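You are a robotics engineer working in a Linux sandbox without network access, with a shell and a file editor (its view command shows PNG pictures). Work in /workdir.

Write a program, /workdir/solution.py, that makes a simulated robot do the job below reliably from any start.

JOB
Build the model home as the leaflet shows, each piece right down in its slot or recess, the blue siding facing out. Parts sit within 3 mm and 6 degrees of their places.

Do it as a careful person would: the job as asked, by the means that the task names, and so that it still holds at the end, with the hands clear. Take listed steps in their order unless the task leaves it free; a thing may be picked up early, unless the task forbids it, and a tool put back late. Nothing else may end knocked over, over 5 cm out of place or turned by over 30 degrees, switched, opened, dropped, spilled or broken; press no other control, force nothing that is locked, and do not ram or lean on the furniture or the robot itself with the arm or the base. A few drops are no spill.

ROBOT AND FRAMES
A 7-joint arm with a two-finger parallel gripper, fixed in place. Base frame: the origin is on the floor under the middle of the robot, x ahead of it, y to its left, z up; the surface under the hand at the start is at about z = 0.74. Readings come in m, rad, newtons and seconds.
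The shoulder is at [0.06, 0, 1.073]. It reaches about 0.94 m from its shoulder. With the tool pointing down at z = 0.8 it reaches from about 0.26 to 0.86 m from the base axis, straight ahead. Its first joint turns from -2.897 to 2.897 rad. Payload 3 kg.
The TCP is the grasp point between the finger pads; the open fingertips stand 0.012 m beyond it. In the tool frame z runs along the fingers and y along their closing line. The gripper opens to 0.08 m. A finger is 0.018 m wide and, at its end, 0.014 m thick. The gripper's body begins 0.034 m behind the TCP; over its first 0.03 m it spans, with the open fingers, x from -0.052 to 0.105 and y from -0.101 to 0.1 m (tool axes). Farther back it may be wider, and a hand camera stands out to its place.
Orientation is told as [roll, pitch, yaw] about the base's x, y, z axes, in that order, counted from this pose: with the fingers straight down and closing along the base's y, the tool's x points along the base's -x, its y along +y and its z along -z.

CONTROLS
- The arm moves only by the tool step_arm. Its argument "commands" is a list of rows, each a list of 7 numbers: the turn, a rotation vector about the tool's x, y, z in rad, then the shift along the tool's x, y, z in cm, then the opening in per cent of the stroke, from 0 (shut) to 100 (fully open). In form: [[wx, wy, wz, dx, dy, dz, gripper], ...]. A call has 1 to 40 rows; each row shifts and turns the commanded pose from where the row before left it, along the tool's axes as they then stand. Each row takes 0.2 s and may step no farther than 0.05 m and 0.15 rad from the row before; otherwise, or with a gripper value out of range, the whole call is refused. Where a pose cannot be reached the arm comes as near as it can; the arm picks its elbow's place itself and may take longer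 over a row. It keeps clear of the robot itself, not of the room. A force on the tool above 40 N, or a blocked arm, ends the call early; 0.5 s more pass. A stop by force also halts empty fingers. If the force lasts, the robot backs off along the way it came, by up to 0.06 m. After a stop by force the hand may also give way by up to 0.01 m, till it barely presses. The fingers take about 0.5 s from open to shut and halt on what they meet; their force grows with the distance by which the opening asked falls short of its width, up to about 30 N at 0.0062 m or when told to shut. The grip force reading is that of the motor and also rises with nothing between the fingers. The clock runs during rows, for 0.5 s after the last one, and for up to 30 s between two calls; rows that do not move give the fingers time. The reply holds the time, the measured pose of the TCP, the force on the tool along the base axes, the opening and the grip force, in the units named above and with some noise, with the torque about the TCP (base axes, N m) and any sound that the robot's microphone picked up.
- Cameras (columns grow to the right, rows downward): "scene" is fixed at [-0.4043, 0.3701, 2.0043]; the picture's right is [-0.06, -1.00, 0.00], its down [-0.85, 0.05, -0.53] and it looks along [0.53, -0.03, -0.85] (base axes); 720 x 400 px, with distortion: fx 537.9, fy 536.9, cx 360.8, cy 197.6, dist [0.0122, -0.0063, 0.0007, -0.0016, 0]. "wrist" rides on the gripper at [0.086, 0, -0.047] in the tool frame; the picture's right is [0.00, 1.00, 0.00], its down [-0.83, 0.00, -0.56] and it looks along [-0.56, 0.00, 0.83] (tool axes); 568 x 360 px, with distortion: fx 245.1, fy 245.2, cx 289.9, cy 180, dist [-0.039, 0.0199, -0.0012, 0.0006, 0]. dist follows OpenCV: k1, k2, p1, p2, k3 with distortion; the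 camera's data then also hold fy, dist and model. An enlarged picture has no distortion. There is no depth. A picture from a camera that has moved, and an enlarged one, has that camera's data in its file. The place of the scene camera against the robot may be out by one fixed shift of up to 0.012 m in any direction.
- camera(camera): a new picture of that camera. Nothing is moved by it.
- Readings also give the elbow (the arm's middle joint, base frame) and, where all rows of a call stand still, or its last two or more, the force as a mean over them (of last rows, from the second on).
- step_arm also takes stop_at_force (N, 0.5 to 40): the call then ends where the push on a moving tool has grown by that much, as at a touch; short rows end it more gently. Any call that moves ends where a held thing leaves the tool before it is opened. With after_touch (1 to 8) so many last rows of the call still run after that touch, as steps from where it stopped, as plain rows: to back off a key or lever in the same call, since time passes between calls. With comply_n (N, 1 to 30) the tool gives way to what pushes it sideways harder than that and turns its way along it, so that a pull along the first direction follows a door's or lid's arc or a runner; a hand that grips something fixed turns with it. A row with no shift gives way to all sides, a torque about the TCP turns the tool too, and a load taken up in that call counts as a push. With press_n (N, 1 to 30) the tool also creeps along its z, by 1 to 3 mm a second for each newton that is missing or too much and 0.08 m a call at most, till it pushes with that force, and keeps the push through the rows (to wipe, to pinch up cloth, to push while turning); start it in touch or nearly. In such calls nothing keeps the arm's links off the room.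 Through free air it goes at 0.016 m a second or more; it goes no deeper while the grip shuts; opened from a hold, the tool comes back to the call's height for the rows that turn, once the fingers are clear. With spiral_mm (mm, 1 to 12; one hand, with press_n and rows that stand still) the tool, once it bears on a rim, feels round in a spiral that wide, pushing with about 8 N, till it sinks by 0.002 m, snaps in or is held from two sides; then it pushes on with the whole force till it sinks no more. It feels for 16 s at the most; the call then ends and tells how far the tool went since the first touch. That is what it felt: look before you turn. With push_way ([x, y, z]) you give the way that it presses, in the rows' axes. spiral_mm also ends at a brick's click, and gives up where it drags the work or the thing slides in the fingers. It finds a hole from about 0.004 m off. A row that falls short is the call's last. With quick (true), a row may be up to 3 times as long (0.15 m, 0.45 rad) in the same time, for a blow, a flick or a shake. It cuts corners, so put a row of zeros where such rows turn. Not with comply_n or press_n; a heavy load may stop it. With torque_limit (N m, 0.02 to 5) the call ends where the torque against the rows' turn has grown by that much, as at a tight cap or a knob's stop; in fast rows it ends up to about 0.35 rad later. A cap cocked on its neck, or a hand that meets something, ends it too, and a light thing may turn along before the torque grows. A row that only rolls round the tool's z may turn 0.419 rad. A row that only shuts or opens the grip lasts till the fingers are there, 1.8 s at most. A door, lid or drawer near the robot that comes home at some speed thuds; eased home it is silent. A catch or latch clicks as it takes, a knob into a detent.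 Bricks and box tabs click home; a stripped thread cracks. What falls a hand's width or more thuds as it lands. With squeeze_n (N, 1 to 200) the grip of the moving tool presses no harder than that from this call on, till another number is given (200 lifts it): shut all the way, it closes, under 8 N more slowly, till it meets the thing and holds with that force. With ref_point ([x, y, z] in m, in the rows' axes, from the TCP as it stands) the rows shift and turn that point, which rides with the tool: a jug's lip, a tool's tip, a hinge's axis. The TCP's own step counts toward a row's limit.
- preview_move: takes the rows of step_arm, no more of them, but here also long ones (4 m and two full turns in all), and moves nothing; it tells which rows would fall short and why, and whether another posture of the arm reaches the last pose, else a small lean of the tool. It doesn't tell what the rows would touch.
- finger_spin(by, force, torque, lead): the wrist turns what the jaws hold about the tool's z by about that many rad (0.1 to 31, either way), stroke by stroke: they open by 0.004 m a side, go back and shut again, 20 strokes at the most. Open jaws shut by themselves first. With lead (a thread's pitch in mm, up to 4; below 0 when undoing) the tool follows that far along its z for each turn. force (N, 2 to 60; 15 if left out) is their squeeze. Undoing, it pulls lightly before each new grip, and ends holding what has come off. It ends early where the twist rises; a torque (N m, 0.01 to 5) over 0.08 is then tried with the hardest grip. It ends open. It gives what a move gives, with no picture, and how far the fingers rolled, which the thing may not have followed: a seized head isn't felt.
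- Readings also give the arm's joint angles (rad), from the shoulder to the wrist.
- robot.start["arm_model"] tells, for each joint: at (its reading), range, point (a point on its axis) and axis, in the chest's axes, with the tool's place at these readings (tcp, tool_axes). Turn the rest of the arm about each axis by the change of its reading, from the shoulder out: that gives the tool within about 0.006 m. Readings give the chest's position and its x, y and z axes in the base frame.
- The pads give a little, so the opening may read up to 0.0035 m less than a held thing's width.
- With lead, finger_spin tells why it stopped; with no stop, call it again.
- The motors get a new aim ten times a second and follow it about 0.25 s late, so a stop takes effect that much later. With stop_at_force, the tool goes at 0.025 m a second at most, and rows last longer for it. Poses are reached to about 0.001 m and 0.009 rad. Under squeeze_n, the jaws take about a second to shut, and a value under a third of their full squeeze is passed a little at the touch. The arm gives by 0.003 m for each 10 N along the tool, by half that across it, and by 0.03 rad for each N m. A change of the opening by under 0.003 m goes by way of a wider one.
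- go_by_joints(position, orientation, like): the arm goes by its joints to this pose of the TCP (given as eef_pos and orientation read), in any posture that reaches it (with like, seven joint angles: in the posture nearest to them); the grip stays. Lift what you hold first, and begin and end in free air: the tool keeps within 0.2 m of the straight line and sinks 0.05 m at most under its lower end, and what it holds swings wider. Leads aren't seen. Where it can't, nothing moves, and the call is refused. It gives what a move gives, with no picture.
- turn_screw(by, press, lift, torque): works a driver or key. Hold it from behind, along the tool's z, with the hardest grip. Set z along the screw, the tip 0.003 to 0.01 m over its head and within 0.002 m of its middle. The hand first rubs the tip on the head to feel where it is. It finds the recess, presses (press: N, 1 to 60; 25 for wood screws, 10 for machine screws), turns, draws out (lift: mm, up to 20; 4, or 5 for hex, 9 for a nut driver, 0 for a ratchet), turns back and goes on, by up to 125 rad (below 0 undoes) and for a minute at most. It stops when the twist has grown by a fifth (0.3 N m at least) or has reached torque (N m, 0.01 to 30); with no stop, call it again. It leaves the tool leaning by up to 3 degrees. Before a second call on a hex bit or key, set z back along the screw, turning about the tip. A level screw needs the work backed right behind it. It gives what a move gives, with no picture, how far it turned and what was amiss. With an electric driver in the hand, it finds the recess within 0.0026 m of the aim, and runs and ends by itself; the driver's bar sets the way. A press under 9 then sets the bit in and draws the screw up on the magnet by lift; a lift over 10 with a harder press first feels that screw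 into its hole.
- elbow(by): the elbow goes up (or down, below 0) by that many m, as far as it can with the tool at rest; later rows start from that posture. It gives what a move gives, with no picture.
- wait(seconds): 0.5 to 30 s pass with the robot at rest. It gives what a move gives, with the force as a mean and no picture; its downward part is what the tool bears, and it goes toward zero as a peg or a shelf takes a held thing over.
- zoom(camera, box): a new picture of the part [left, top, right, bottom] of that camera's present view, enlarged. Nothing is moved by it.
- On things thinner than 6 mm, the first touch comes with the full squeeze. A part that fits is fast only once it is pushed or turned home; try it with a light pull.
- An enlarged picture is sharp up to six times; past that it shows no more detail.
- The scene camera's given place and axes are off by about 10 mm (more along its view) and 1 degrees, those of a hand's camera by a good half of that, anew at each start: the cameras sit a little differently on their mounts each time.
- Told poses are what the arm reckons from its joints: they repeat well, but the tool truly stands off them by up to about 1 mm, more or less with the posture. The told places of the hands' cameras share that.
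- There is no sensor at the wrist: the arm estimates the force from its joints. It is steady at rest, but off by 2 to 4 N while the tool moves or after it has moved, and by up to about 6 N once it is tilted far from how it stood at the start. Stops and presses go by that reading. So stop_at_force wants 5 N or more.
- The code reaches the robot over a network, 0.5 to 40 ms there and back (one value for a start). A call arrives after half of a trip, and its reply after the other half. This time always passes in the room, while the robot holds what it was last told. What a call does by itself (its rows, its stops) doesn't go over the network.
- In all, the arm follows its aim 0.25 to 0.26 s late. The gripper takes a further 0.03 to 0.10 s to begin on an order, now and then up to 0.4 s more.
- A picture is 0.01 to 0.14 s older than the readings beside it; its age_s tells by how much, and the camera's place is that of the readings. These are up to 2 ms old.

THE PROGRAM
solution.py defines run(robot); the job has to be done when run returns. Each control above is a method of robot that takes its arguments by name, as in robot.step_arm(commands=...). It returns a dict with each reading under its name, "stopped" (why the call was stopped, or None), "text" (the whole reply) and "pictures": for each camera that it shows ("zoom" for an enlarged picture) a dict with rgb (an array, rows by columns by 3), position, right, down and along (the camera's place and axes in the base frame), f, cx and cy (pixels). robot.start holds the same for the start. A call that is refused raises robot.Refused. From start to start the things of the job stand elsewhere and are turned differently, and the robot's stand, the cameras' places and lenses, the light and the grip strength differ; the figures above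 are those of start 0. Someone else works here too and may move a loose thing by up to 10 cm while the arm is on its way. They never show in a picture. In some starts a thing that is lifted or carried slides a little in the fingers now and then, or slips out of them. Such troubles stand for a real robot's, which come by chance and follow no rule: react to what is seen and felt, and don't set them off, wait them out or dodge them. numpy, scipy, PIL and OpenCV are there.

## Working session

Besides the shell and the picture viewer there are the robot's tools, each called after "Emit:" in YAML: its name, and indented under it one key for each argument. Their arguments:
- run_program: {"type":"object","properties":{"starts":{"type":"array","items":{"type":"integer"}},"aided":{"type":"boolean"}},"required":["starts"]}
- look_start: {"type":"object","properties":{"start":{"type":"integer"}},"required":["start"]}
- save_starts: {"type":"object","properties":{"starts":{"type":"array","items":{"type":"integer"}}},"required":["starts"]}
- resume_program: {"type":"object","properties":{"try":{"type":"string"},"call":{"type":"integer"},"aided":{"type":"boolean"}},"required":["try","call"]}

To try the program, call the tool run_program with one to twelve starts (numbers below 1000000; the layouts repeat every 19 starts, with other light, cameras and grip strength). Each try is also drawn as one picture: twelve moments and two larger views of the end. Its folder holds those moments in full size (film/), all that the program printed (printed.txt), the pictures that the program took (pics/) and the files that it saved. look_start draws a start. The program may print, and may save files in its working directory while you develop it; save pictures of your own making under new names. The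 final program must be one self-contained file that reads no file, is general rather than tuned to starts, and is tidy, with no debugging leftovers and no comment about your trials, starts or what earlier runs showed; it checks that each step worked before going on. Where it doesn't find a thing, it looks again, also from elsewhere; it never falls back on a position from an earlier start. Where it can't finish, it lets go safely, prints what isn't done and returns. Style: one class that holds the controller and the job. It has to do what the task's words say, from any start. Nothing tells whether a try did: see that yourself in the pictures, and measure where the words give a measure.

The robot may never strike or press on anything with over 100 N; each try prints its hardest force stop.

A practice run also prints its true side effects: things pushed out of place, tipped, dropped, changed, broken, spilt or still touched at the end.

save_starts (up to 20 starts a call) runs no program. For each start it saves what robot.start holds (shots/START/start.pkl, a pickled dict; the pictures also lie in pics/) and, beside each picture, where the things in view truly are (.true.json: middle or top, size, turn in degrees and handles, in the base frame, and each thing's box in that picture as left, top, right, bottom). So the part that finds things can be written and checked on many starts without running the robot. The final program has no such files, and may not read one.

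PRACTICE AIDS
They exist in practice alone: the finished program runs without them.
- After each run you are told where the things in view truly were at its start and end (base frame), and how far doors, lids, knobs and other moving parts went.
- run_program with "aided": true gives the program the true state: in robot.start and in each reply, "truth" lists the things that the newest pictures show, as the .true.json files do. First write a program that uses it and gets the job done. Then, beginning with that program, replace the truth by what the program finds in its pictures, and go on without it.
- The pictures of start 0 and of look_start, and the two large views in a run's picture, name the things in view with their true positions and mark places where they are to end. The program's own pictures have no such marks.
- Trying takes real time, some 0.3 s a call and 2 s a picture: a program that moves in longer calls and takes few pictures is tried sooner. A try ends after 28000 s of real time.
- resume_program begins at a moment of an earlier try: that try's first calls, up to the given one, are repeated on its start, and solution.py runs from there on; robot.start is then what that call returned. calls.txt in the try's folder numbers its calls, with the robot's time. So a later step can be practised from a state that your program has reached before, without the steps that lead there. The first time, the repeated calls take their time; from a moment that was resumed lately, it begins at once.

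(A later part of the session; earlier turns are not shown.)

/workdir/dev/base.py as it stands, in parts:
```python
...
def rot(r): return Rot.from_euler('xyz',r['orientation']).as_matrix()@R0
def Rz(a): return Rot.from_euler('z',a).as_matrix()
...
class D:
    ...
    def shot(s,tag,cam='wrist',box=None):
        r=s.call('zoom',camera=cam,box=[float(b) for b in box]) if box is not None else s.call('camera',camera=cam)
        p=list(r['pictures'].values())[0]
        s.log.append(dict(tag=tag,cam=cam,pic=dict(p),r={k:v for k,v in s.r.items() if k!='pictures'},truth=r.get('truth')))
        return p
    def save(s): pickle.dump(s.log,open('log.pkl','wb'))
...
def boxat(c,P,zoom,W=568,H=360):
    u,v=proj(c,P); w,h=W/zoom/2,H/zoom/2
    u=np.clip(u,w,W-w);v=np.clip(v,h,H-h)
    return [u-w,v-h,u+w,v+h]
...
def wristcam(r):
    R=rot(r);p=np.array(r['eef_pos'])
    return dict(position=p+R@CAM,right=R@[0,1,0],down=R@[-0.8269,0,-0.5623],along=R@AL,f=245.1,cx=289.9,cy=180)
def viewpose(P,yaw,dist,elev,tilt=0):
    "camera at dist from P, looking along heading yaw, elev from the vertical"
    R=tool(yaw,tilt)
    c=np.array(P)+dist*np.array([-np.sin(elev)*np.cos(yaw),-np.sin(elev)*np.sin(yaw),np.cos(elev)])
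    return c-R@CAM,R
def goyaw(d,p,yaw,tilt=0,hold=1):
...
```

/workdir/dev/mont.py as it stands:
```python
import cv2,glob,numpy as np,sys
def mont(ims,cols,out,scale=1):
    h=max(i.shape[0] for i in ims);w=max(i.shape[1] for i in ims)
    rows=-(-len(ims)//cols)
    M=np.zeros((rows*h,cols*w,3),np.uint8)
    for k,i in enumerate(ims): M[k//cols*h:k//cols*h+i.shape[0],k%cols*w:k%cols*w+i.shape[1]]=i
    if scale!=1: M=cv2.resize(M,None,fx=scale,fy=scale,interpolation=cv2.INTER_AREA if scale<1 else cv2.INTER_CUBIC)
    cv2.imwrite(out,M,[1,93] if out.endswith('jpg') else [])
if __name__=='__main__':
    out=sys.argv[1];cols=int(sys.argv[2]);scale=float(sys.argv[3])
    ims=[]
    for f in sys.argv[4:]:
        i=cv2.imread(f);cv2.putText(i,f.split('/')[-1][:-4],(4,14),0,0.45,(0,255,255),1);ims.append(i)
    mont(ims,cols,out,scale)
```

View /workdir/dev/a.jpg

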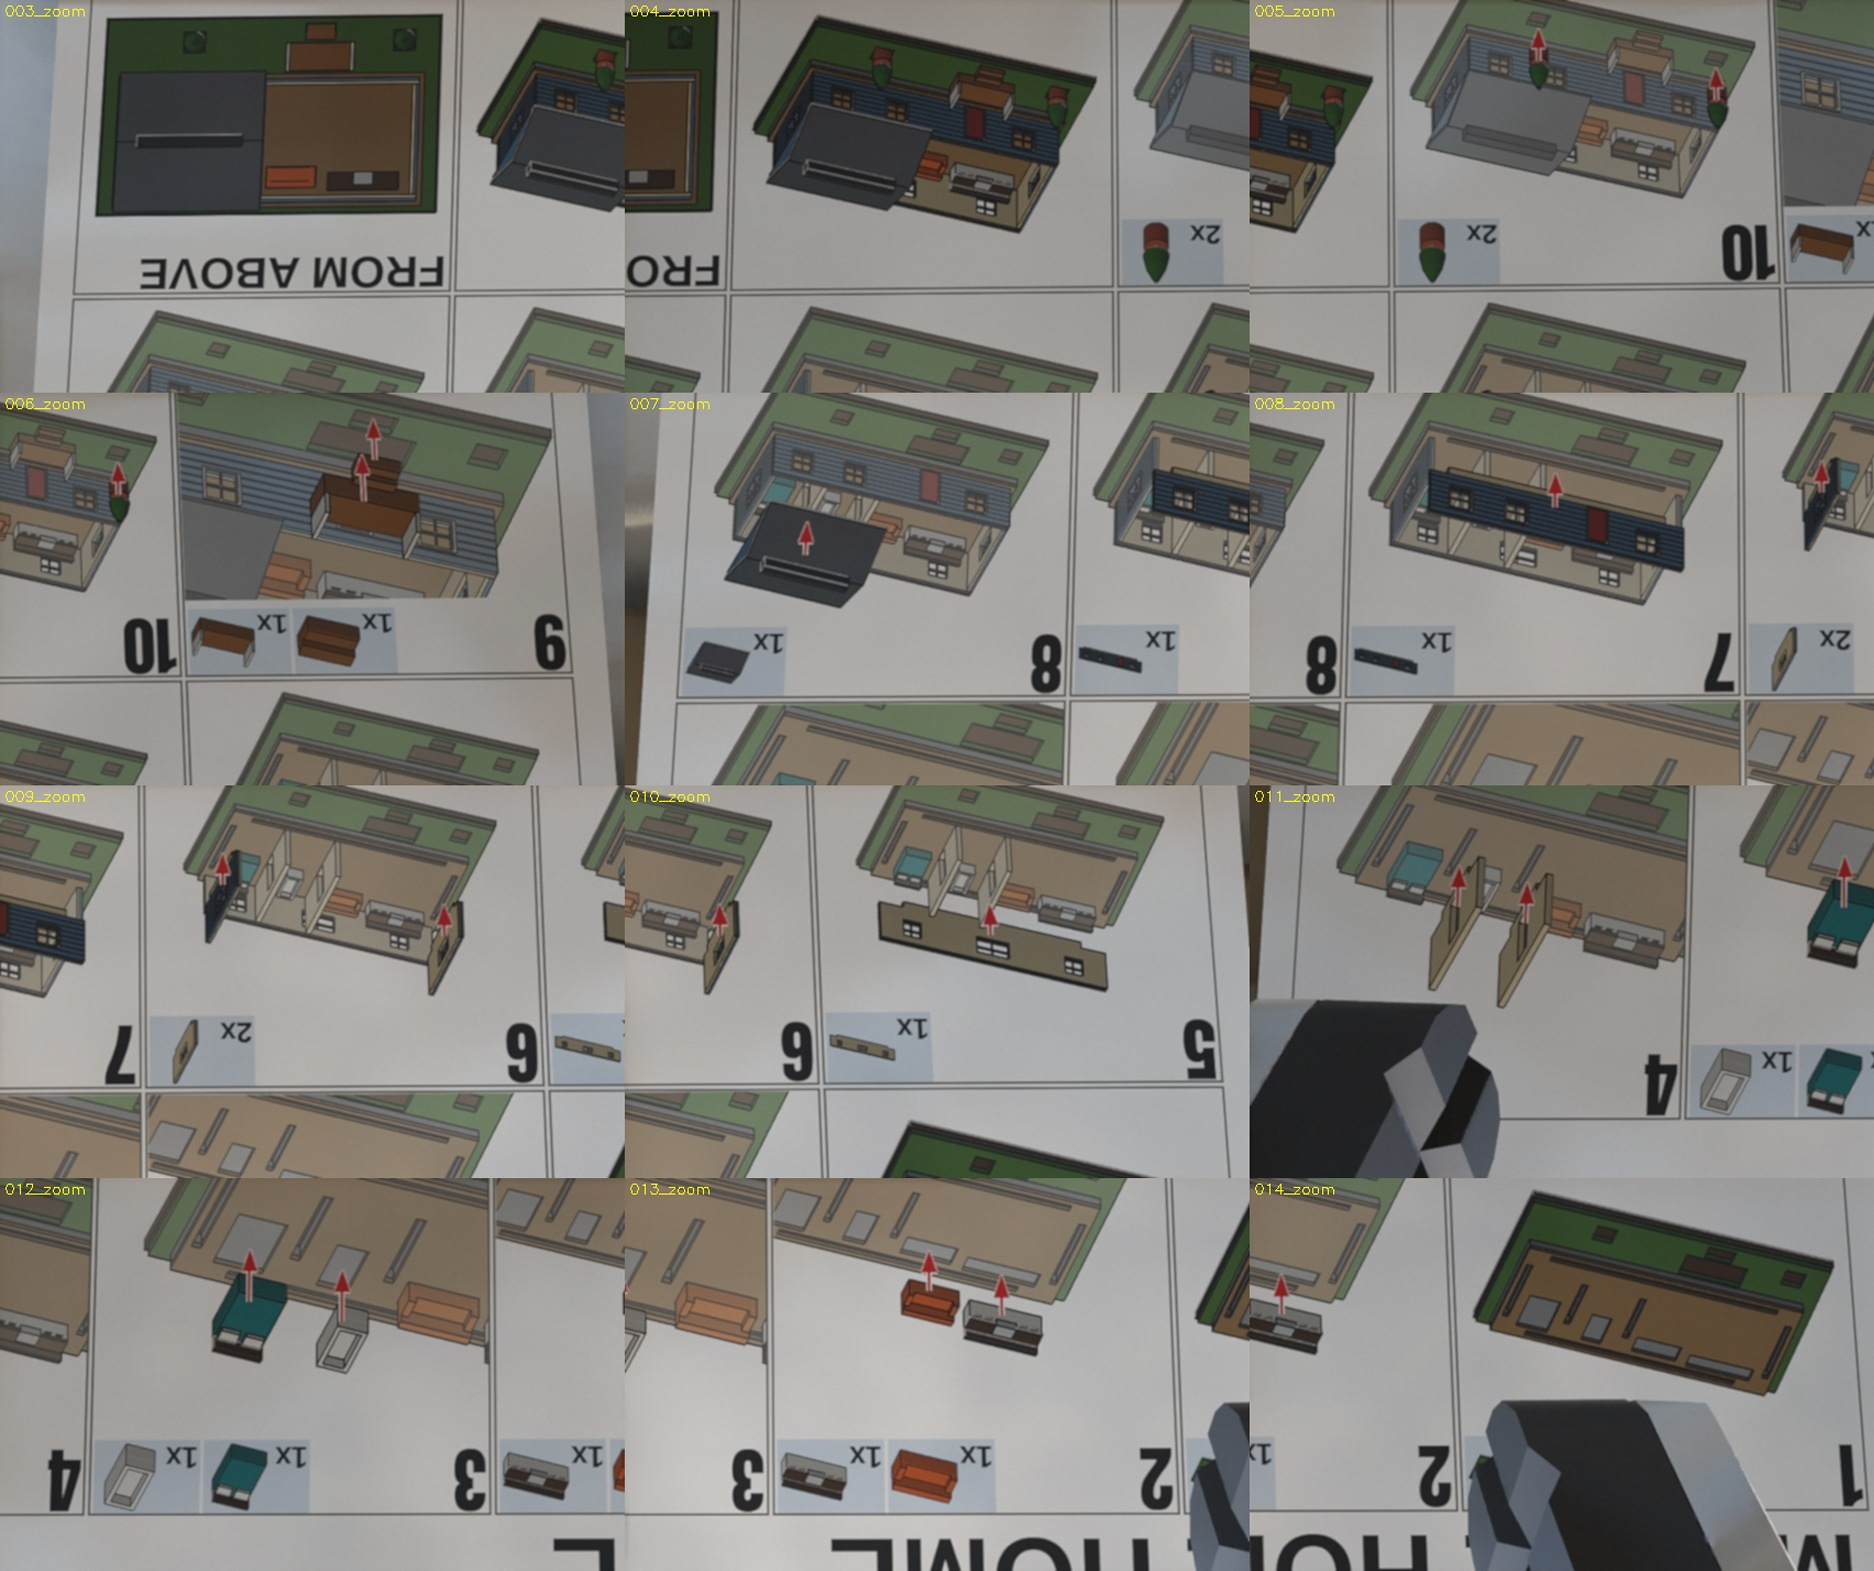

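View /workdir/dev/b.jpg

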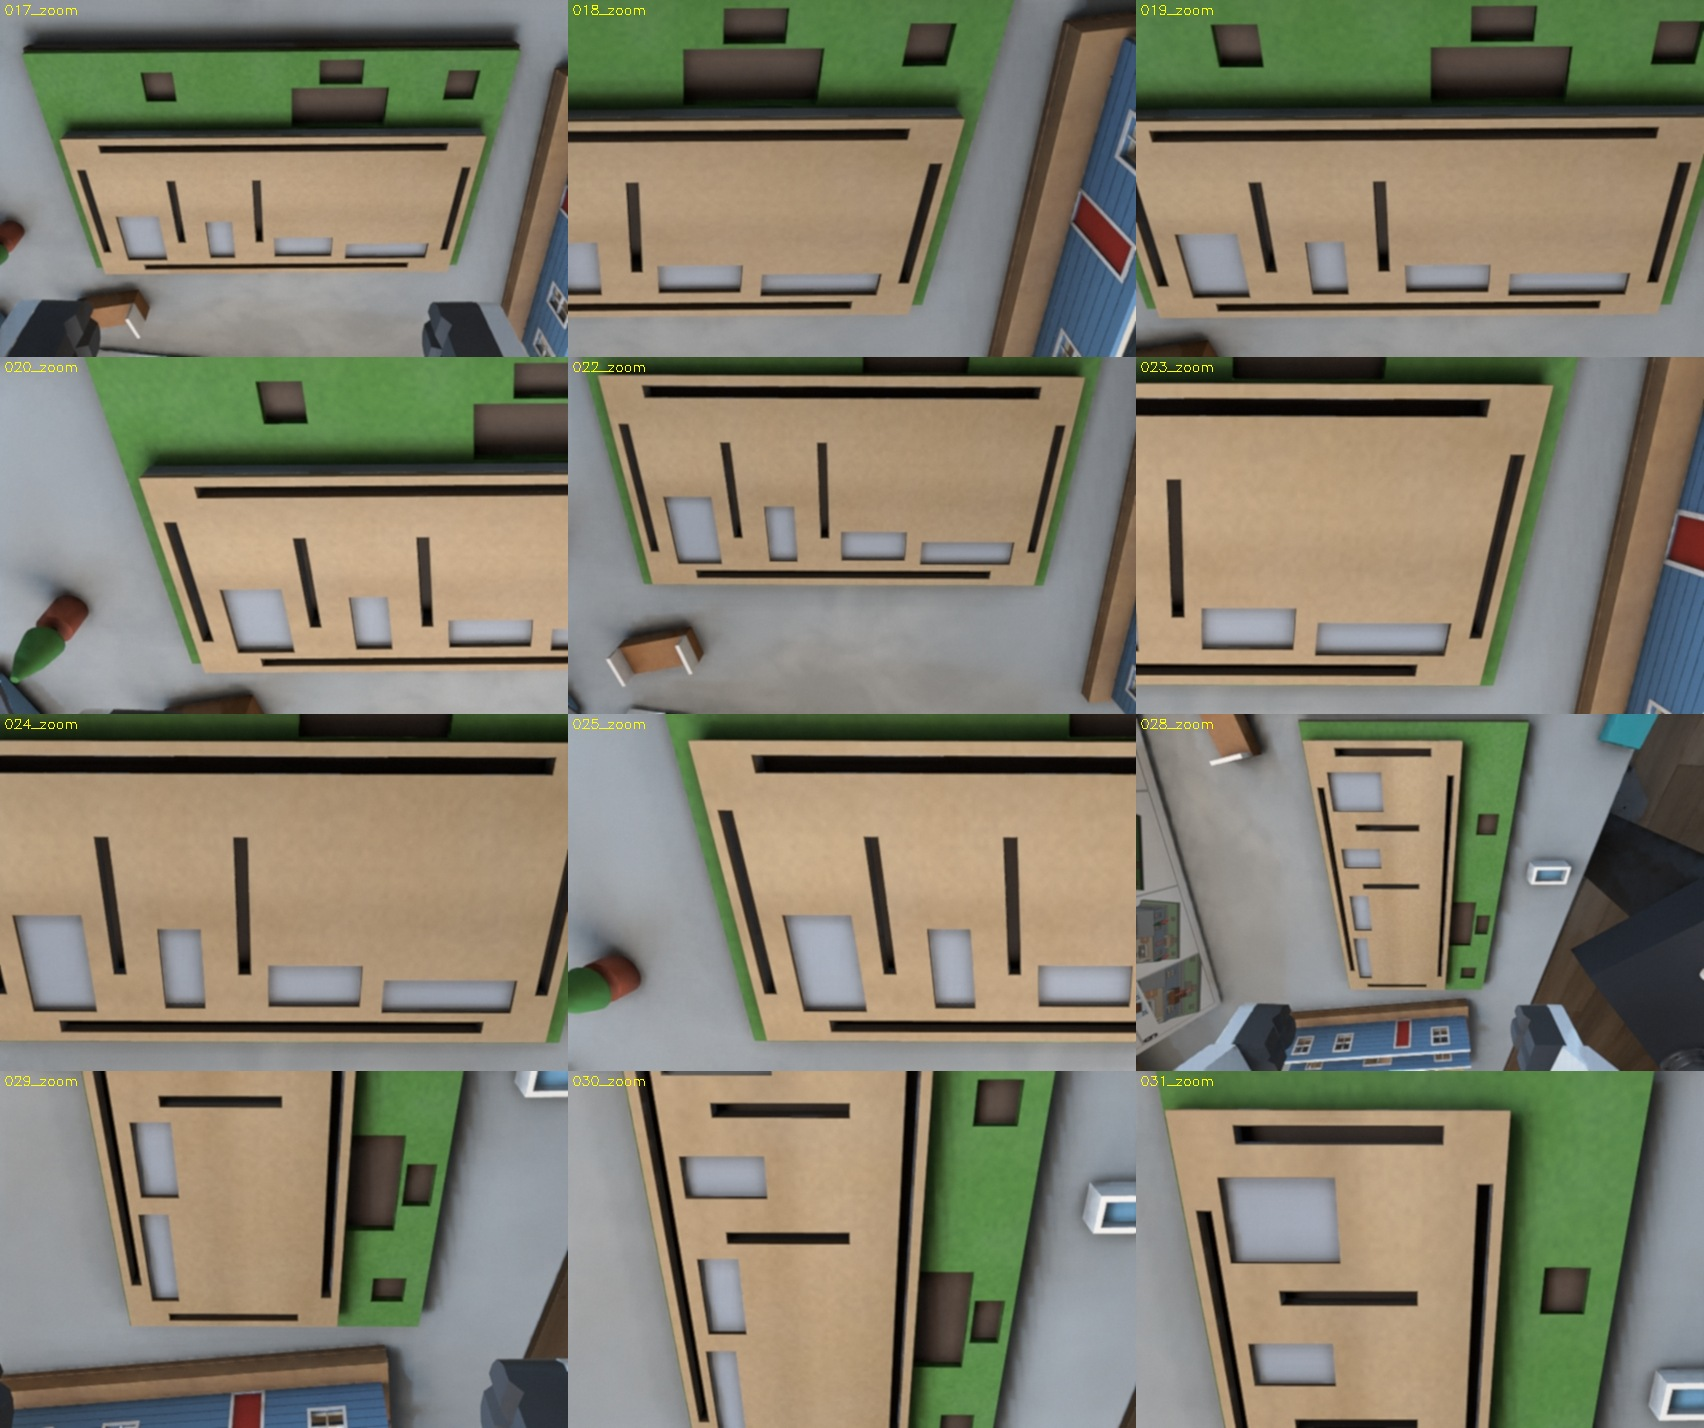

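```bash
cd /workdir; cat dev/base.py > solution.py; cat >> solution.py <<'EOF'
def run(robot):
    d=D(robot)
    T=robot.start['truth']
    pl=[t for t in T if t['name']=='model plot'][0]
    P=np.array(pl['centre']);py=np.radians(pl['yaw'])
    # walls
    W=[t for t in T if 'wall' in t['name'] or 'partition' in t['name']]
    wy=np.radians(W[0]['yaw'])
    C=np.mean([t['centre'] for t in W],0)
    for k,(yaw,el) in enumerate([(wy-np.pi/2,0.9),(wy-np.pi/2,0.4),(wy,0.5),(wy+np.pi/2,0.4),(wy+np.pi/2,0.9)]):
        p,R=viewpose(C,yaw,0.3,el)
        goyaw(d,p,yaw)
        c=wristcam(d.r)
        d.shot('rack',box=boxat(c,C,1.4))
        for t in W[2:4]+W[4:6]*(k<2):
            d.shot('rack',box=boxat(c,t['centre'],3.5))
    for k,(yaw,el) in enumerate([(py+1.5*np.pi-0.4,0.5),(py+np.pi,0.5),(py+np.pi/2,0.6),(py,0.5)]):
        p,R=viewpose(P,yaw,0.3,el)
        goyaw(d,p,yaw)
        c=wristcam(d.r)
        d.shot('plot',box=boxat(c,P,1.3))
    for t in T:
        if t in W or t is pl or not t['name'].startswith('model'): continue
        P=np.array(t['centre']);h=np.arctan2(P[1],P[0]-.06)
        roof='roof' in t['name']
        for dy,el in [(-1.6,0.8),(-0.5,0.3),(0.3,0.8),(1.7,0.7)]:
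            dist=0.26 if roof else 0.2
            p,R=viewpose(P,h+dy,dist,el)
            p[2]=max(p[2],0.88)
            goyaw(d,p,h+dy)
            c=wristcam(d.r)
            dist=np.linalg.norm(P-c['position'])
            d.shot(t['name'],box=boxat(c,P,min(6,360/245*dist/(np.linalg.norm(t['size'])*1.1+0.015))))
    d.save()
EOF
```

```text
(no output)
```

Emit:
run_program:
  starts: [12]
  aided: true

```text
start 12: the program ran to its end; ended at 156 s after 112 calls; force stops 0; side effects: none; picture: runs/006_start12/film.png
truly, at the start (base frame, m): model plot middle [0.44, 0.307, 0.754], turned -42.0 degrees; model door wall middle [0.308, 0.508, 0.78], turned 55.0 degrees; model window wall middle [0.274, 0.532, 0.78], turned 55.0 degrees; model end wall middle [0.162, 0.518, 0.78], turned 55.0 degrees; model end wall middle [0.247, 0.642, 0.78], turned 55.0 degrees; model partition middle [0.196, 0.494, 0.78], turned 55.0 degrees; model partition middle [0.282, 0.618, 0.78], turned 55.0 degrees; model kitchen counter middle [0.53, 0.07, 0.756], turned 85.0 degrees; model sofa middle [0.679, -0.077, 0.752], turned -146.0 degrees; model bathtub middle [0.359, 0.183, 0.749], turned -41.0 degrees; model bed middle [0.441, 0.061, 0.753], turned -143.0 degrees; model porch middle [0.666, 0.318, 0.758], turned 150.0 degrees; model steps middle [0.629, 0.064, 0.748], turned -173.0 degrees; model tree middle [0.527, -0.015, 0.769], turned -91.0 degrees; model tree middle [0.651, 0.202, 0.769], turned 26.0 degrees; model roof middle [0.817, 0.218, 0.763], turned -29.0 degrees
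truly, at the end (base frame, m): model plot middle [0.44, 0.307, 0.754], turned -42.0 degrees; model door wall middle [0.308, 0.508, 0.78], turned 55.0 degrees; model window wall middle [0.274, 0.532, 0.78], turned 55.0 degrees; model end wall middle [0.162, 0.518, 0.78], turned 55.0 degrees; model end wall middle [0.247, 0.642, 0.78], turned 55.0 degrees; model partition middle [0.196, 0.494, 0.78], turned 55.0 degrees; model partition middle [0.282, 0.618, 0.78], turned 55.0 degrees; model kitchen counter middle [0.53, 0.07, 0.756], turned 85.0 degrees; model sofa middle [0.679, -0.077, 0.752], turned -146.0 degrees; model bathtub middle [0.359, 0.183, 0.749], turned -41.0 degrees; model porch middle [0.666, 0.318, 0.758], turned 150.0 degrees; model steps middle [0.629, 0.064, 0.748], turned -173.0 degrees; model tree middle [0.651, 0.202, 0.769], turned 26.0 degrees; model roof middle [0.817, 0.218, 0.763], turned -29.0 degrees; countertop sample middle [0.81, -0.095, 0.748], turned -51.0 degrees
 err [0.34 0.07 0.15] [ 0.0053 -0.0035  0.0011] [1.182, 0.552, -1.108, 2.264, 0.756, 0.761, -0.548] [1.6, 0.6, 0.1] 114.7
step_arm 3.68s [] None
  err [0.68 0.14 0.3 ] [-0.005   0.0003 -0.0049] [1.531, 0.768, -1.398, 2.407, 1.044, 0.908, 1.021] [0.9, -0.9, -0.4] 118.4
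zoom 0.83s ['zoom'] None
step_arm 2.18s [] None
  err [ 0.12  0.35 -0.27] [0.0025 0.0043 0.0021] [1.346, 0.543, -1.393, 2.368, 0.763, 0.833, -0.061] [-0.1, -0.4, -1.5] 121.1
zoom 1.22s ['zoom'] None
step_arm 1.69s [] None
  err [-0.08  0.11 -0.4 ] [ 0.0011 -0.0039  0.0031] [1.593, 0.3, -1.571, 2.66, 0.592, 0.559, -0.766] [0.9, 0.7, 0.7] 123.2
zoom 0.85s ['zoom'] None
step_arm 2.43s [] None
  err [ 0.15 -1.26 -0.6 ] [-0.0025  0.0048 -0.0009] [0.904, 0.243, -0.988, 2.47, 0.375, 0.572, -2.058] [-2.1, 0.0, -0.4] 126.3
zoom 0.83s ['zoom'] None
step_arm 2.41s [] None
  err [0.15 0.3  0.3 ] [-0.0053  0.001  -0.0062] [1.279, 0.553, -1.084, 2.241, 0.73, 0.763, -0.499] [-1.9, -1.0, -1.3] 129.5
step_arm 3.07s [] None
  err [-1.51  0.2   0.1 ] [0.0029 0.0009 0.0067] [1.379, 0.904, -1.114, 1.852, 0.96, 1.044, 1.122] [-0.1, -0.1, -1.5] 132.8
zoom 0.78s ['zoom'] None
step_arm 2.06s [] None
  err [ 0.29 -0.03  0.33] [-0.0003 -0.002  -0.0043] [1.157, 0.78, -1.005, 1.775, 0.766, 1.03, 0.031] [-1.4, 0.5, -0.6] 135.5
zoom 0.75s ['zoom'] None
step_arm 1.45s [] None
  err [ 0.26  0.03 -0.4 ] [ 0.0005 -0.0058  0.0006] [1.223, 0.574, -0.942, 2.115, 0.672, 0.778, -0.777] [0.5, 1.2, 0.3] 137.6
zoom 1.24s ['zoom'] None
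step_arm 2.25s [] None
  err [-0.36 -0.38 -0.2 ] [0.0018 0.0009 0.0007] [0.85, 0.599, -0.639, 1.885, 0.482, 0.817, -2.073] [-1.8, 0.0, -0.9] 140.8
zoom 0.80s ['zoom'] None
step_arm 2.94s [] None
  err [ 0.29  0.82 -0.47] [-0.0043  0.0059 -0.0062] [0.962, 0.929, -0.845, 1.459, 0.735, 1.098, -0.379] [-1.6, 0.3, -0.2] 144.1
step_arm 2.76s [] None
  err [-1.52 -0.16  0.06] [-0.0002 -0.0032  0.0056] [0.771, 1.251, -0.911, 0.782, 0.867, 1.377, 1.484] [-2.2, -0.7, -2.4] 147.6
zoom 1.31s ['zoom'] None
step_arm 2.10s [] None
  err [1.46 0.3  0.21] [ 0.0029 -0.0007  0.0016] [0.555, 1.199, -0.855, 0.627, 0.784, 1.504, 0.314] [-0.1, 1.1, 0.5] 150.3
zoom 0.84s ['zoom'] None
step_arm 1.51s [] None
  err [-0.55  0.82 -0.24] [ 0.0028 -0.0006 -0.0024] [0.934, 0.874, -0.897, 1.576, 0.757, 1.068, -0.747] [0.6, 1.4, 1.3] 152.4
zoom 0.86s ['zoom'] None
step_arm 2.15s [] None
  err [-0.06 -0.54 -0.26] [-0.0047  0.0034 -0.0014] [0.375, 1.22, -0.578, 0.607, 0.543, 1.407, -1.925] [-0.5, 1.5, -0.5] 155.6
zoom 1.31s ['zoom'] None
```

```bash
cd /workdir; cat > dev/showlog.py <<'EOF'
import pickle,sys,cv2
sys.path.insert(0,'/workdir/dev')
from mont import mont
def show(L,idx,out,cols=3,scale=1):
    ims=[]
    for i in idx:
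        im=L[i]['pic']['rgb'][:,:,::-1].copy(); cv2.putText(im,f"{i} {L[i]['tag']}",(4,14),0,0.45,(0,255,255),1); ims.append(im)
    mont(ims,cols,out,scale)
EOF
python3 -c "
import sys;sys.path.insert(0,'dev')
from showlog import *
L=pickle.load(open('runs/006_start12/log.pkl','rb'))
print([(i,l['tag']) for i,l in enumerate(L)])
show(L,[0,1,2,3,4,5,8,9,10,13,16,17],'dev/a.jpg')
show(L,range(23,39),'dev/b.jpg',4,0.85)
show(L,list(range(39,51))+list(range(55,59)),'dev/c.jpg',4,0.85)
"
```

```text
[(0, 'rack'), (1, 'rack'), (2, 'rack'), (3, 'rack'), (4, 'rack'), (5, 'rack'), (6, 'rack'), (7, 'rack'), (8, 'rack'), (9, 'rack'), (10, 'rack'), (11, 'rack'), (12, 'rack'), (13, 'rack'), (14, 'rack'), (15, 'rack'), (16, 'rack'), (17, 'rack'), (18, 'rack'), (19, 'plot'), (20, 'plot'), (21, 'plot'), (22, 'plot'), (23, 'model kitchen counter'), (24, 'model kitchen counter'), (25, 'model kitchen counter'), (26, 'model kitchen counter'), (27, 'model sofa'), (28, 'model sofa'), (29, 'model sofa'), (30, 'model sofa'), (31, 'model bathtub'), (32, 'model bathtub'), (33, 'model bathtub'), (34, 'model bathtub'), (35, 'model bed'), (36, 'model bed'), (37, 'model bed'), (38, 'model bed'), (39, 'model porch'), (40, 'model porch'), (41, 'model porch'), (42, 'model porch'), (43, 'model steps'), (44, 'model steps'), (45, 'model steps'), (46, 'model steps'), (47, 'model tree'), (48, 'model tree'), (49, 'model tree'), (50, 'model tree'), (51, 'model tree'), (52, 'model tree'), (53, 'model tree'), (54, 'model tree'), (55, 'model roof'), (56, 'model roof'), (57, 'model roof'), (58, 'model roof')]
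```

View /workdir/dev/a.jpg

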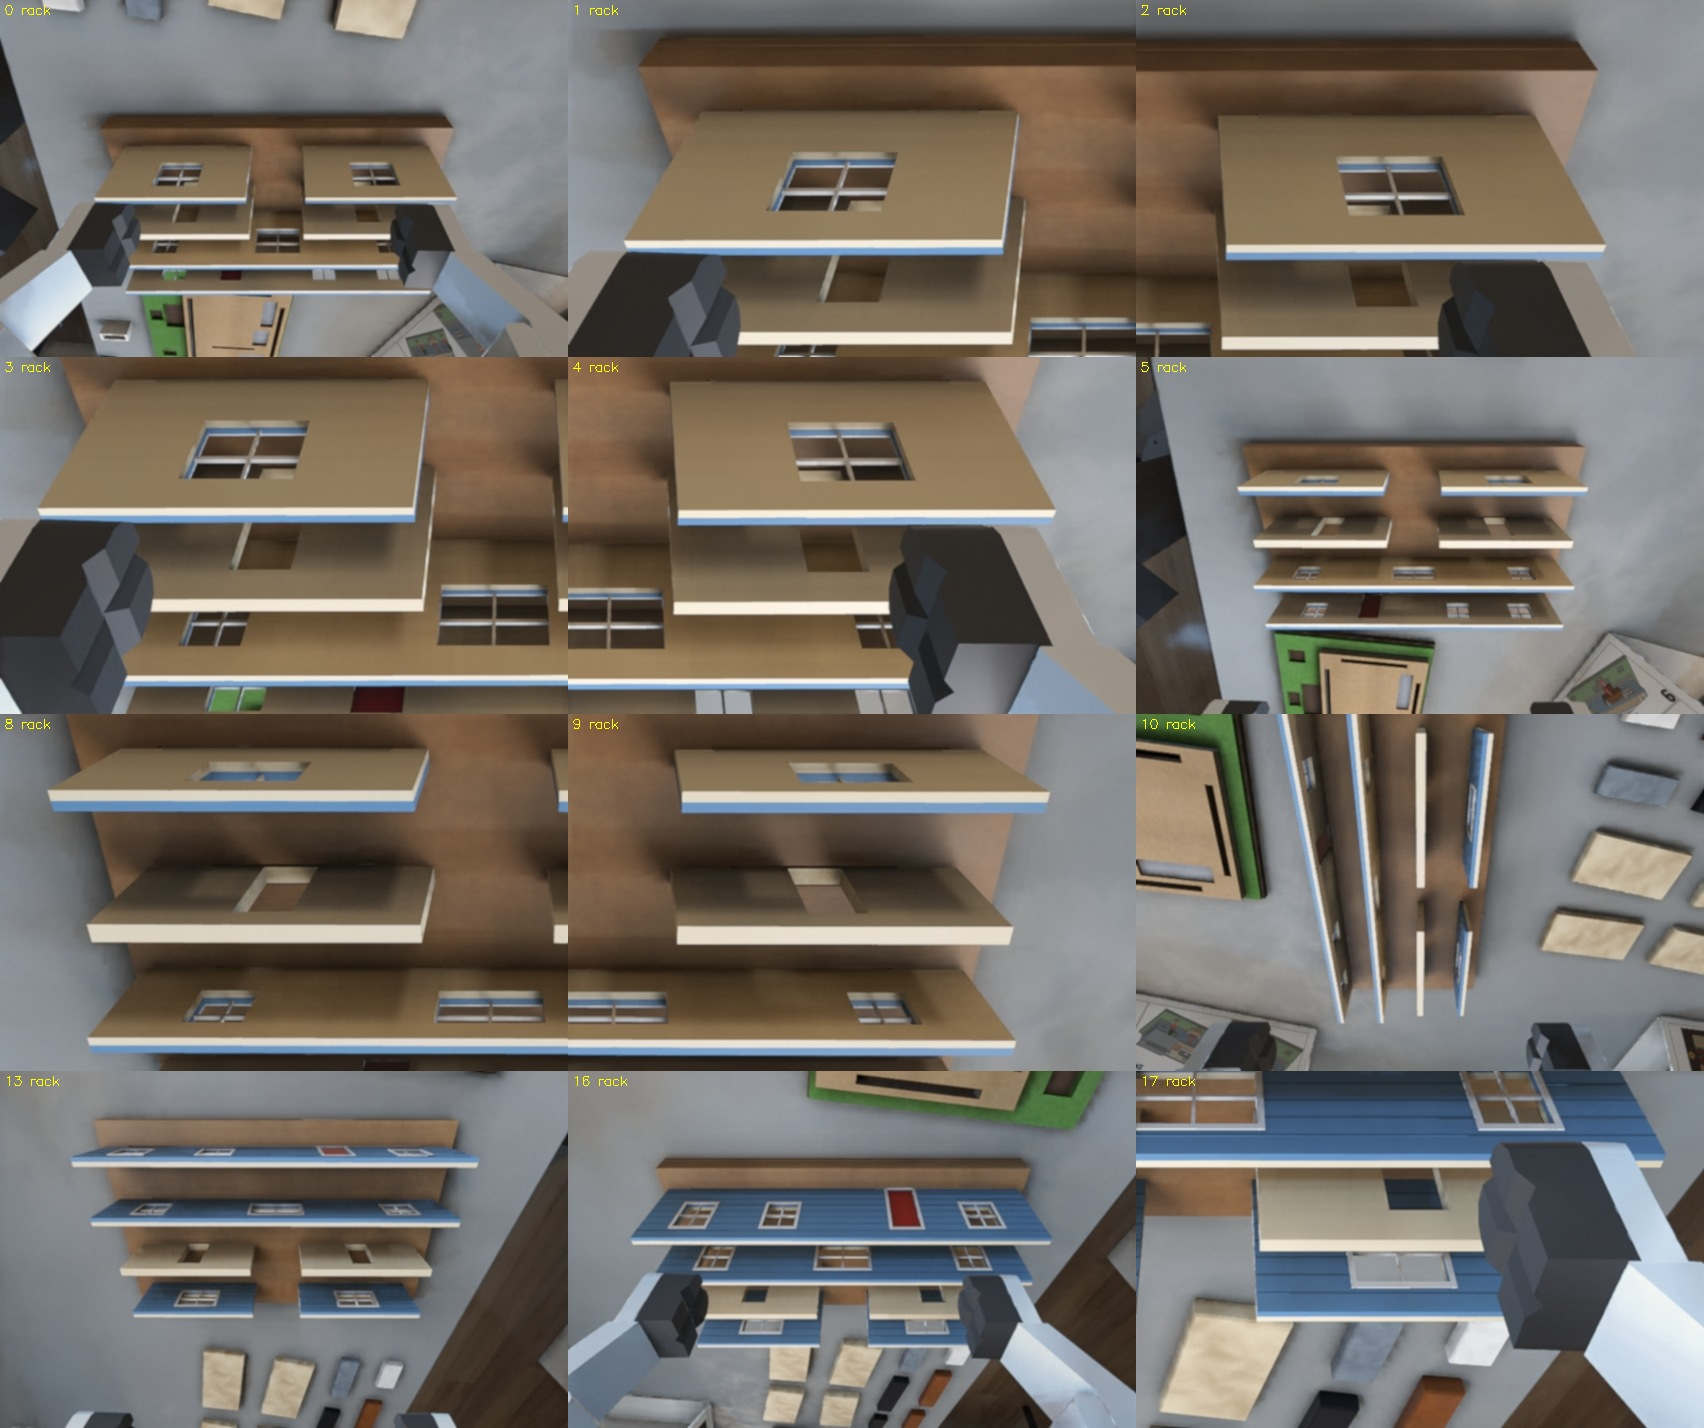

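View /workdir/dev/b.jpg

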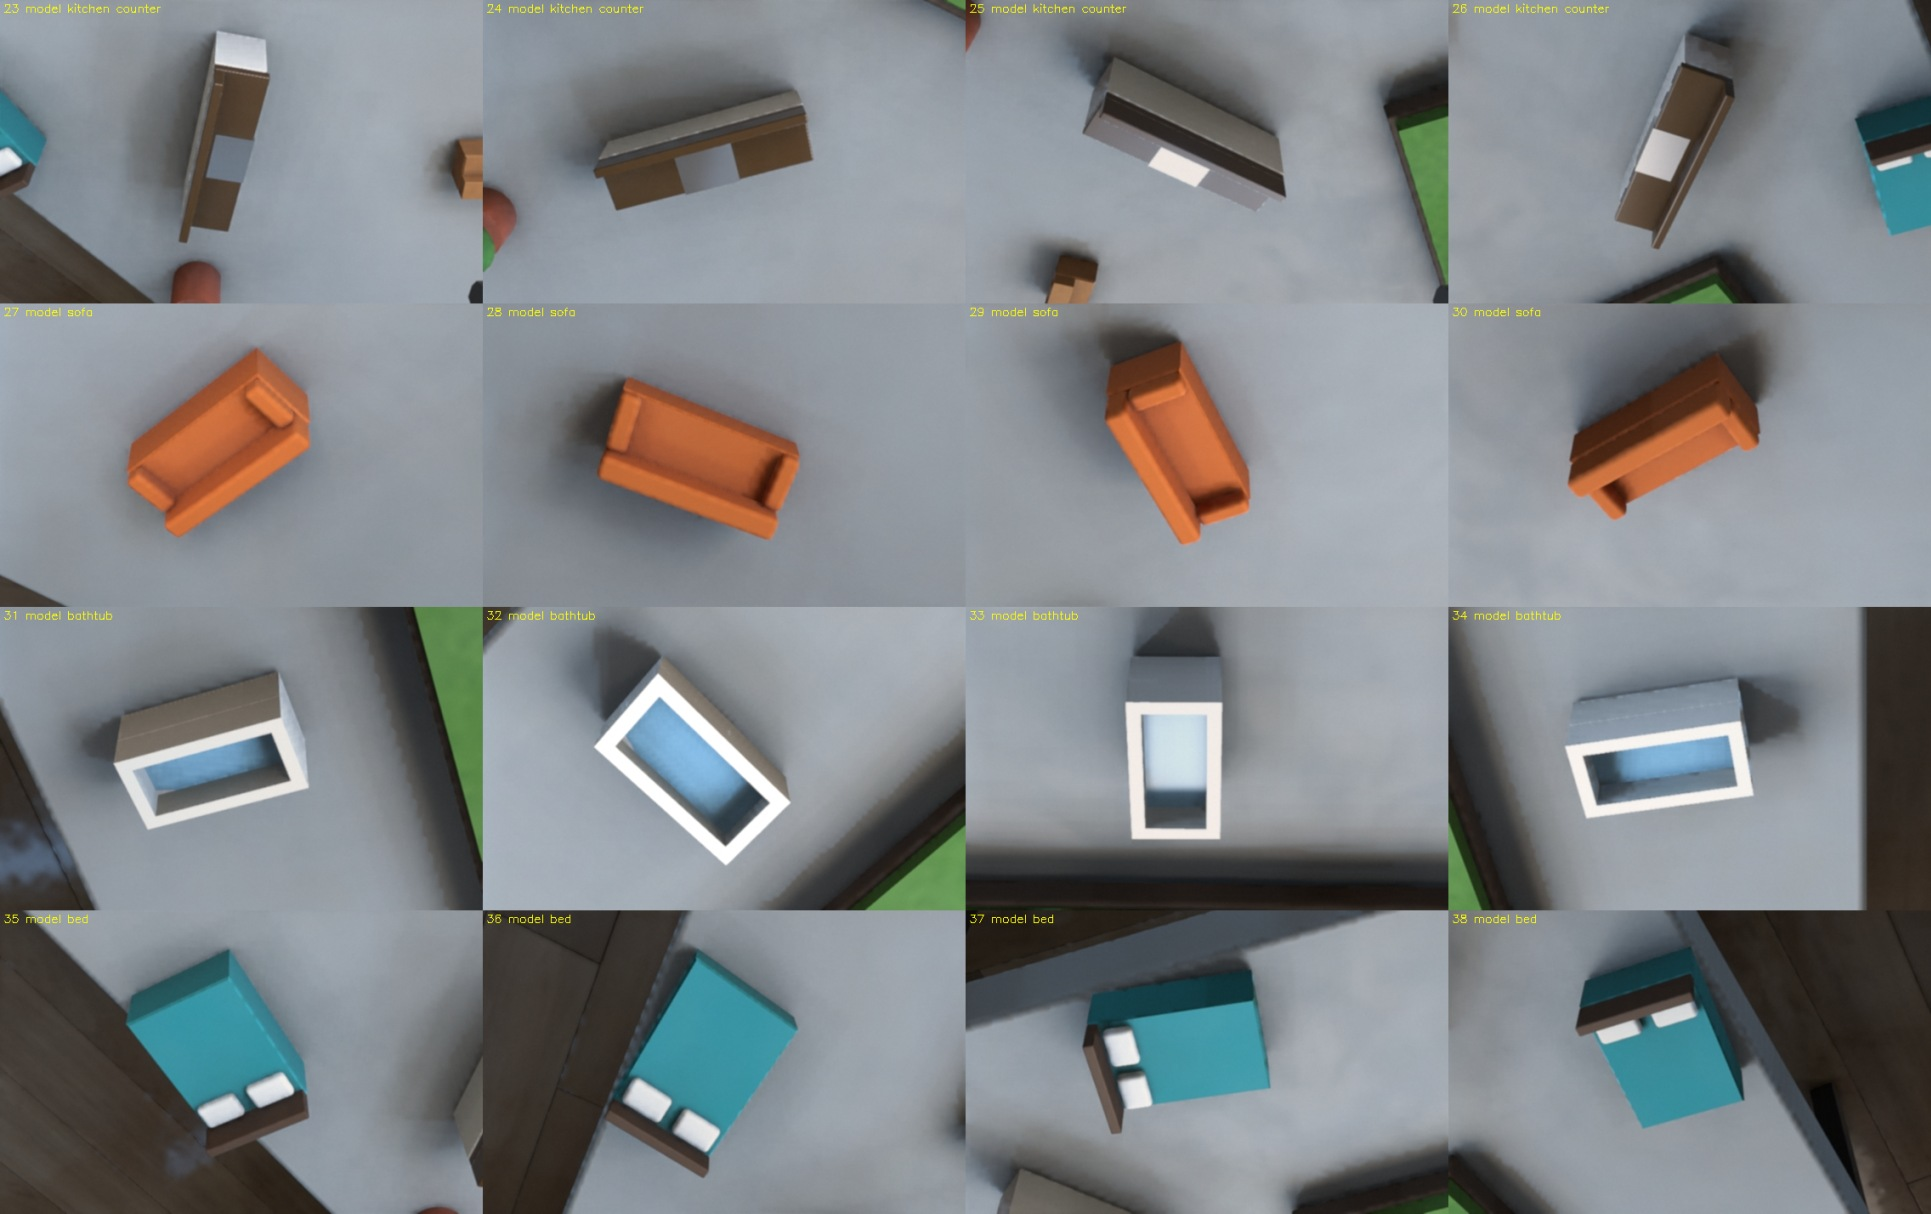

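View /workdir/dev/c.jpg

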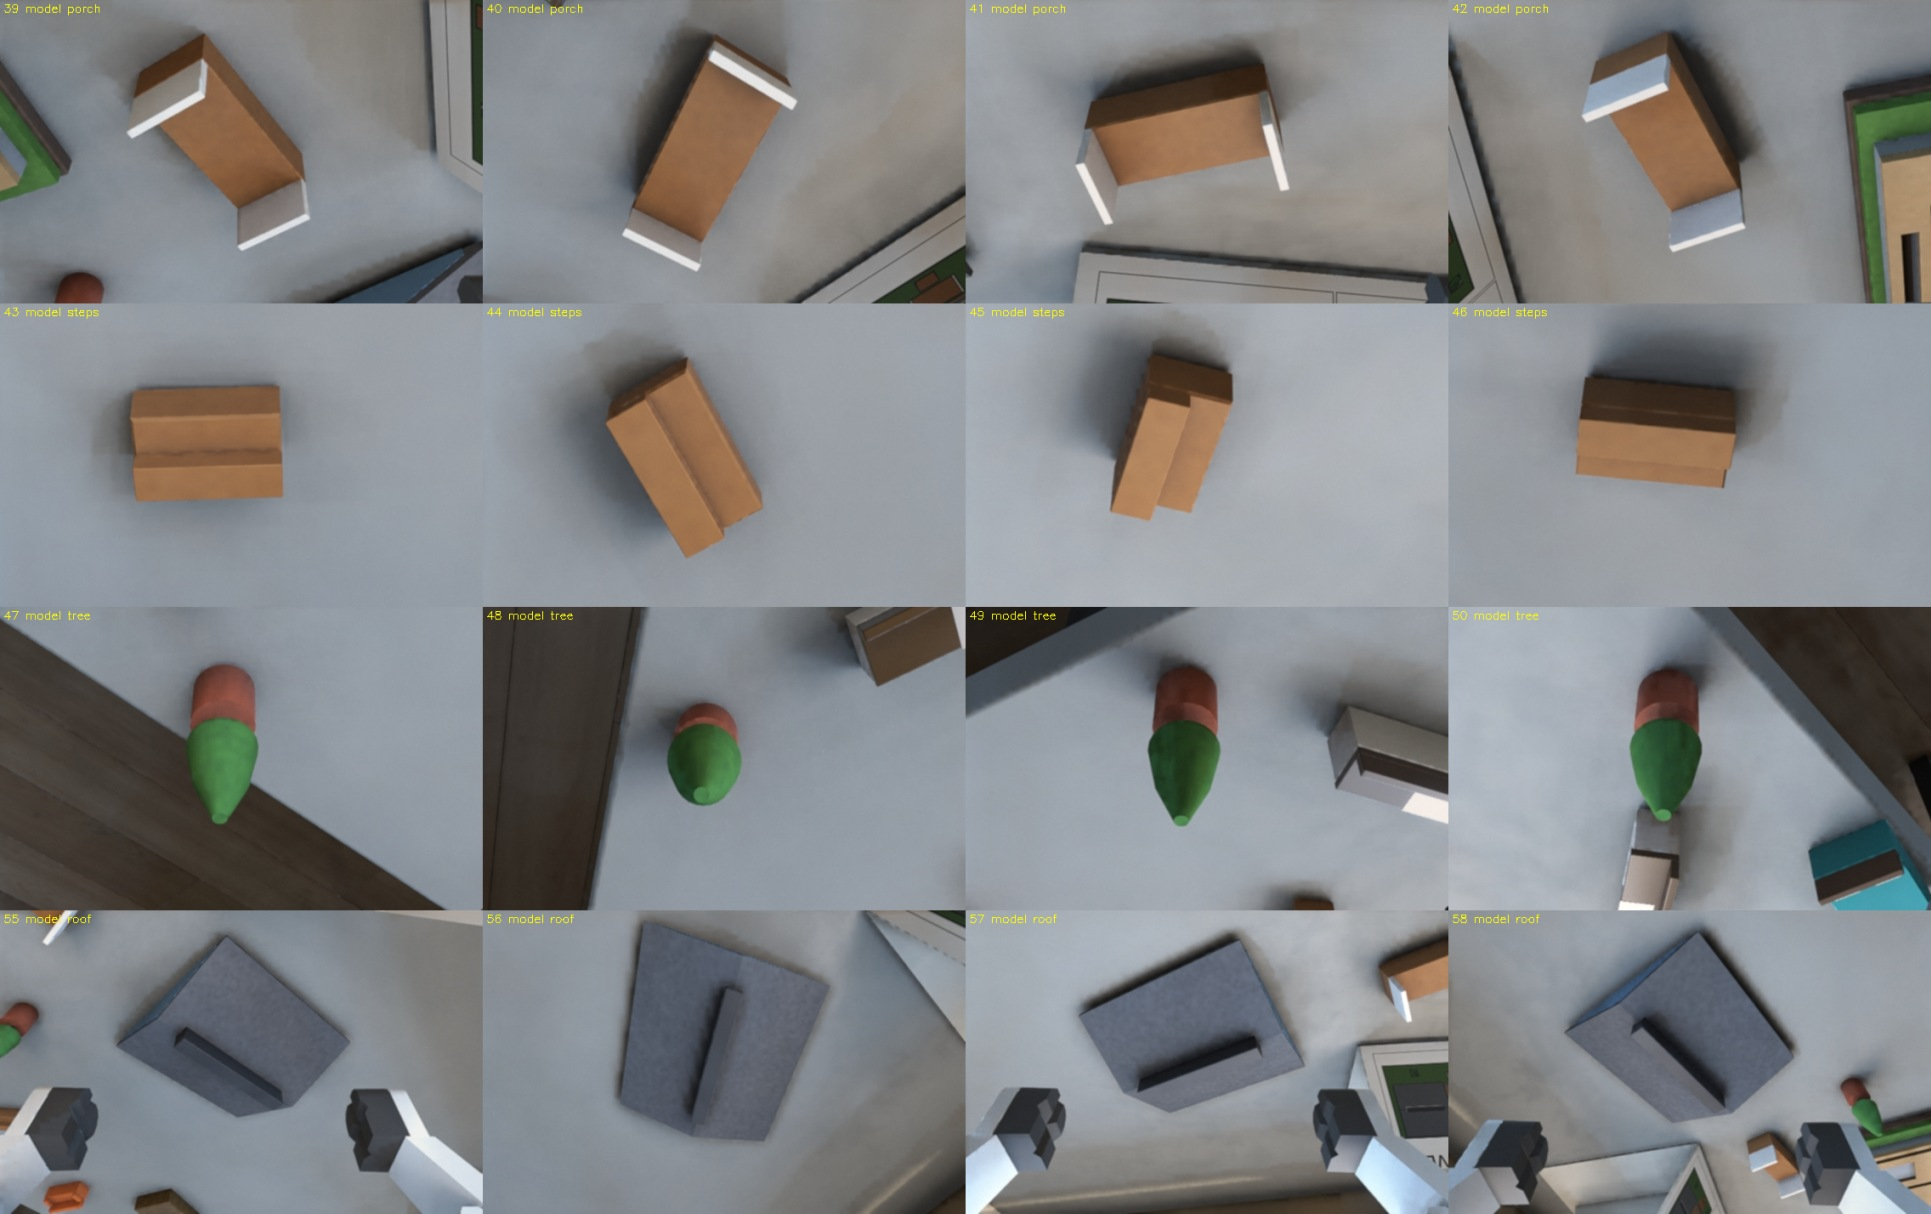

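```bash
cd /workdir; cat > dev/ortho.py <<'EOF'
import pickle,sys,cv2,numpy as np
sys.path.insert(0,'/workdir/dev')
from base import *
from mont import mont
L=pickle.load(open('runs/005_start12/log.pkl','rb'))
L=[l for l in L if l['tag']=='plot']
def ortho(c,C,yaw,z,S=5,X=170,Y=105):
    xs,ys=np.meshgrid(np.arange(-X*S,X*S)/S/1000,-np.arange(-Y*S,Y*S)/S/1000)
    P=np.stack([xs,ys,0*xs],-1)@Rz(yaw).T+[C[0],C[1],z]
    d=P-c['position'];w=d@c['along']
    im=cv2.remap(c['rgb'],np.float32(c['cx']+c['f']*(d@c['right'])/w),np.float32(c['cy']+c['f']*(d@c['down'])/w),cv2.INTER_CUBIC)[:,:,::-1].copy()
    for x in range(-X,X+1,10):
        cv2.line(im,((x+X)*S,0),((x+X)*S,2*Y*S),(255,0,255) if x%50==0 else (160,160,160),1) if x%50==0 else None
        cv2.putText(im,str(x),((x+X)*S-10,12),0,0.35,(0,255,255),1);cv2.line(im,((x+X)*S,14),((x+X)*S,24),(0,255,255),1)
    for y in range(-100,101,10):
        cv2.putText(im,str(y),(0,(Y-y)*S+4),0,0.35,(0,255,255),1);cv2.line(im,(26,(Y-y)*S),(36 if y%50 else 2*X*S,(Y-y)*S),(255,0,255),1)
    return im
if __name__=='__main__':
    cv2.imwrite('dev/a.jpg',ortho(L[0]['pic'],[0.44,0.307],np.radians(-42),0.768))
    for l in L[::4]:
        R=rot(l['r']);c=l['pic']
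        print(np.round(R.T@(c['position']-l['r']['eef_pos']),4),np.round(R.T@c['right'],4),np.round(R.T@c['along'],4),c['f'],c['cx'],c['cy'],c['age_s'],c['rgb'].shape)
EOF
python3 dev/ortho.py
```

```text
[ 0.0852 -0.0004 -0.0469] [ 8.0000e-04  1.0001e+00 -3.0000e-04] [-5.633e-01  7.000e-04  8.262e-01] 430.7 286.3 176.1 0.124 (357, 568, 3)
[ 0.0851 -0.0005 -0.0469] [1.e-04 1.e+00 4.e-04] [-5.625e-01 -3.000e-04  8.268e-01] 430.9 284.5 321.5 0.12 (357, 568, 3)
[ 0.0865 -0.0007 -0.0471] [ 6.000e-04  9.999e-01 -1.000e-04] [-5.620e-01  4.000e-04  8.271e-01] 287.2 284.1 206.9 0.13 (357, 568, 3)
[ 0.0866  0.0004 -0.0466] [ 8.e-04  1.e+00 -2.e-04] [-5.620e-01  6.000e-04  8.272e-01] 430.9 285.3 219.0 0.13 (357, 568, 3)
[ 0.0849  0.0003 -0.0468] [-3.e-04  1.e+00 -2.e-04] [-0.5626 -0.      0.8267] 287.2 283.6 206.4 0.117 (357, 568, 3)
```

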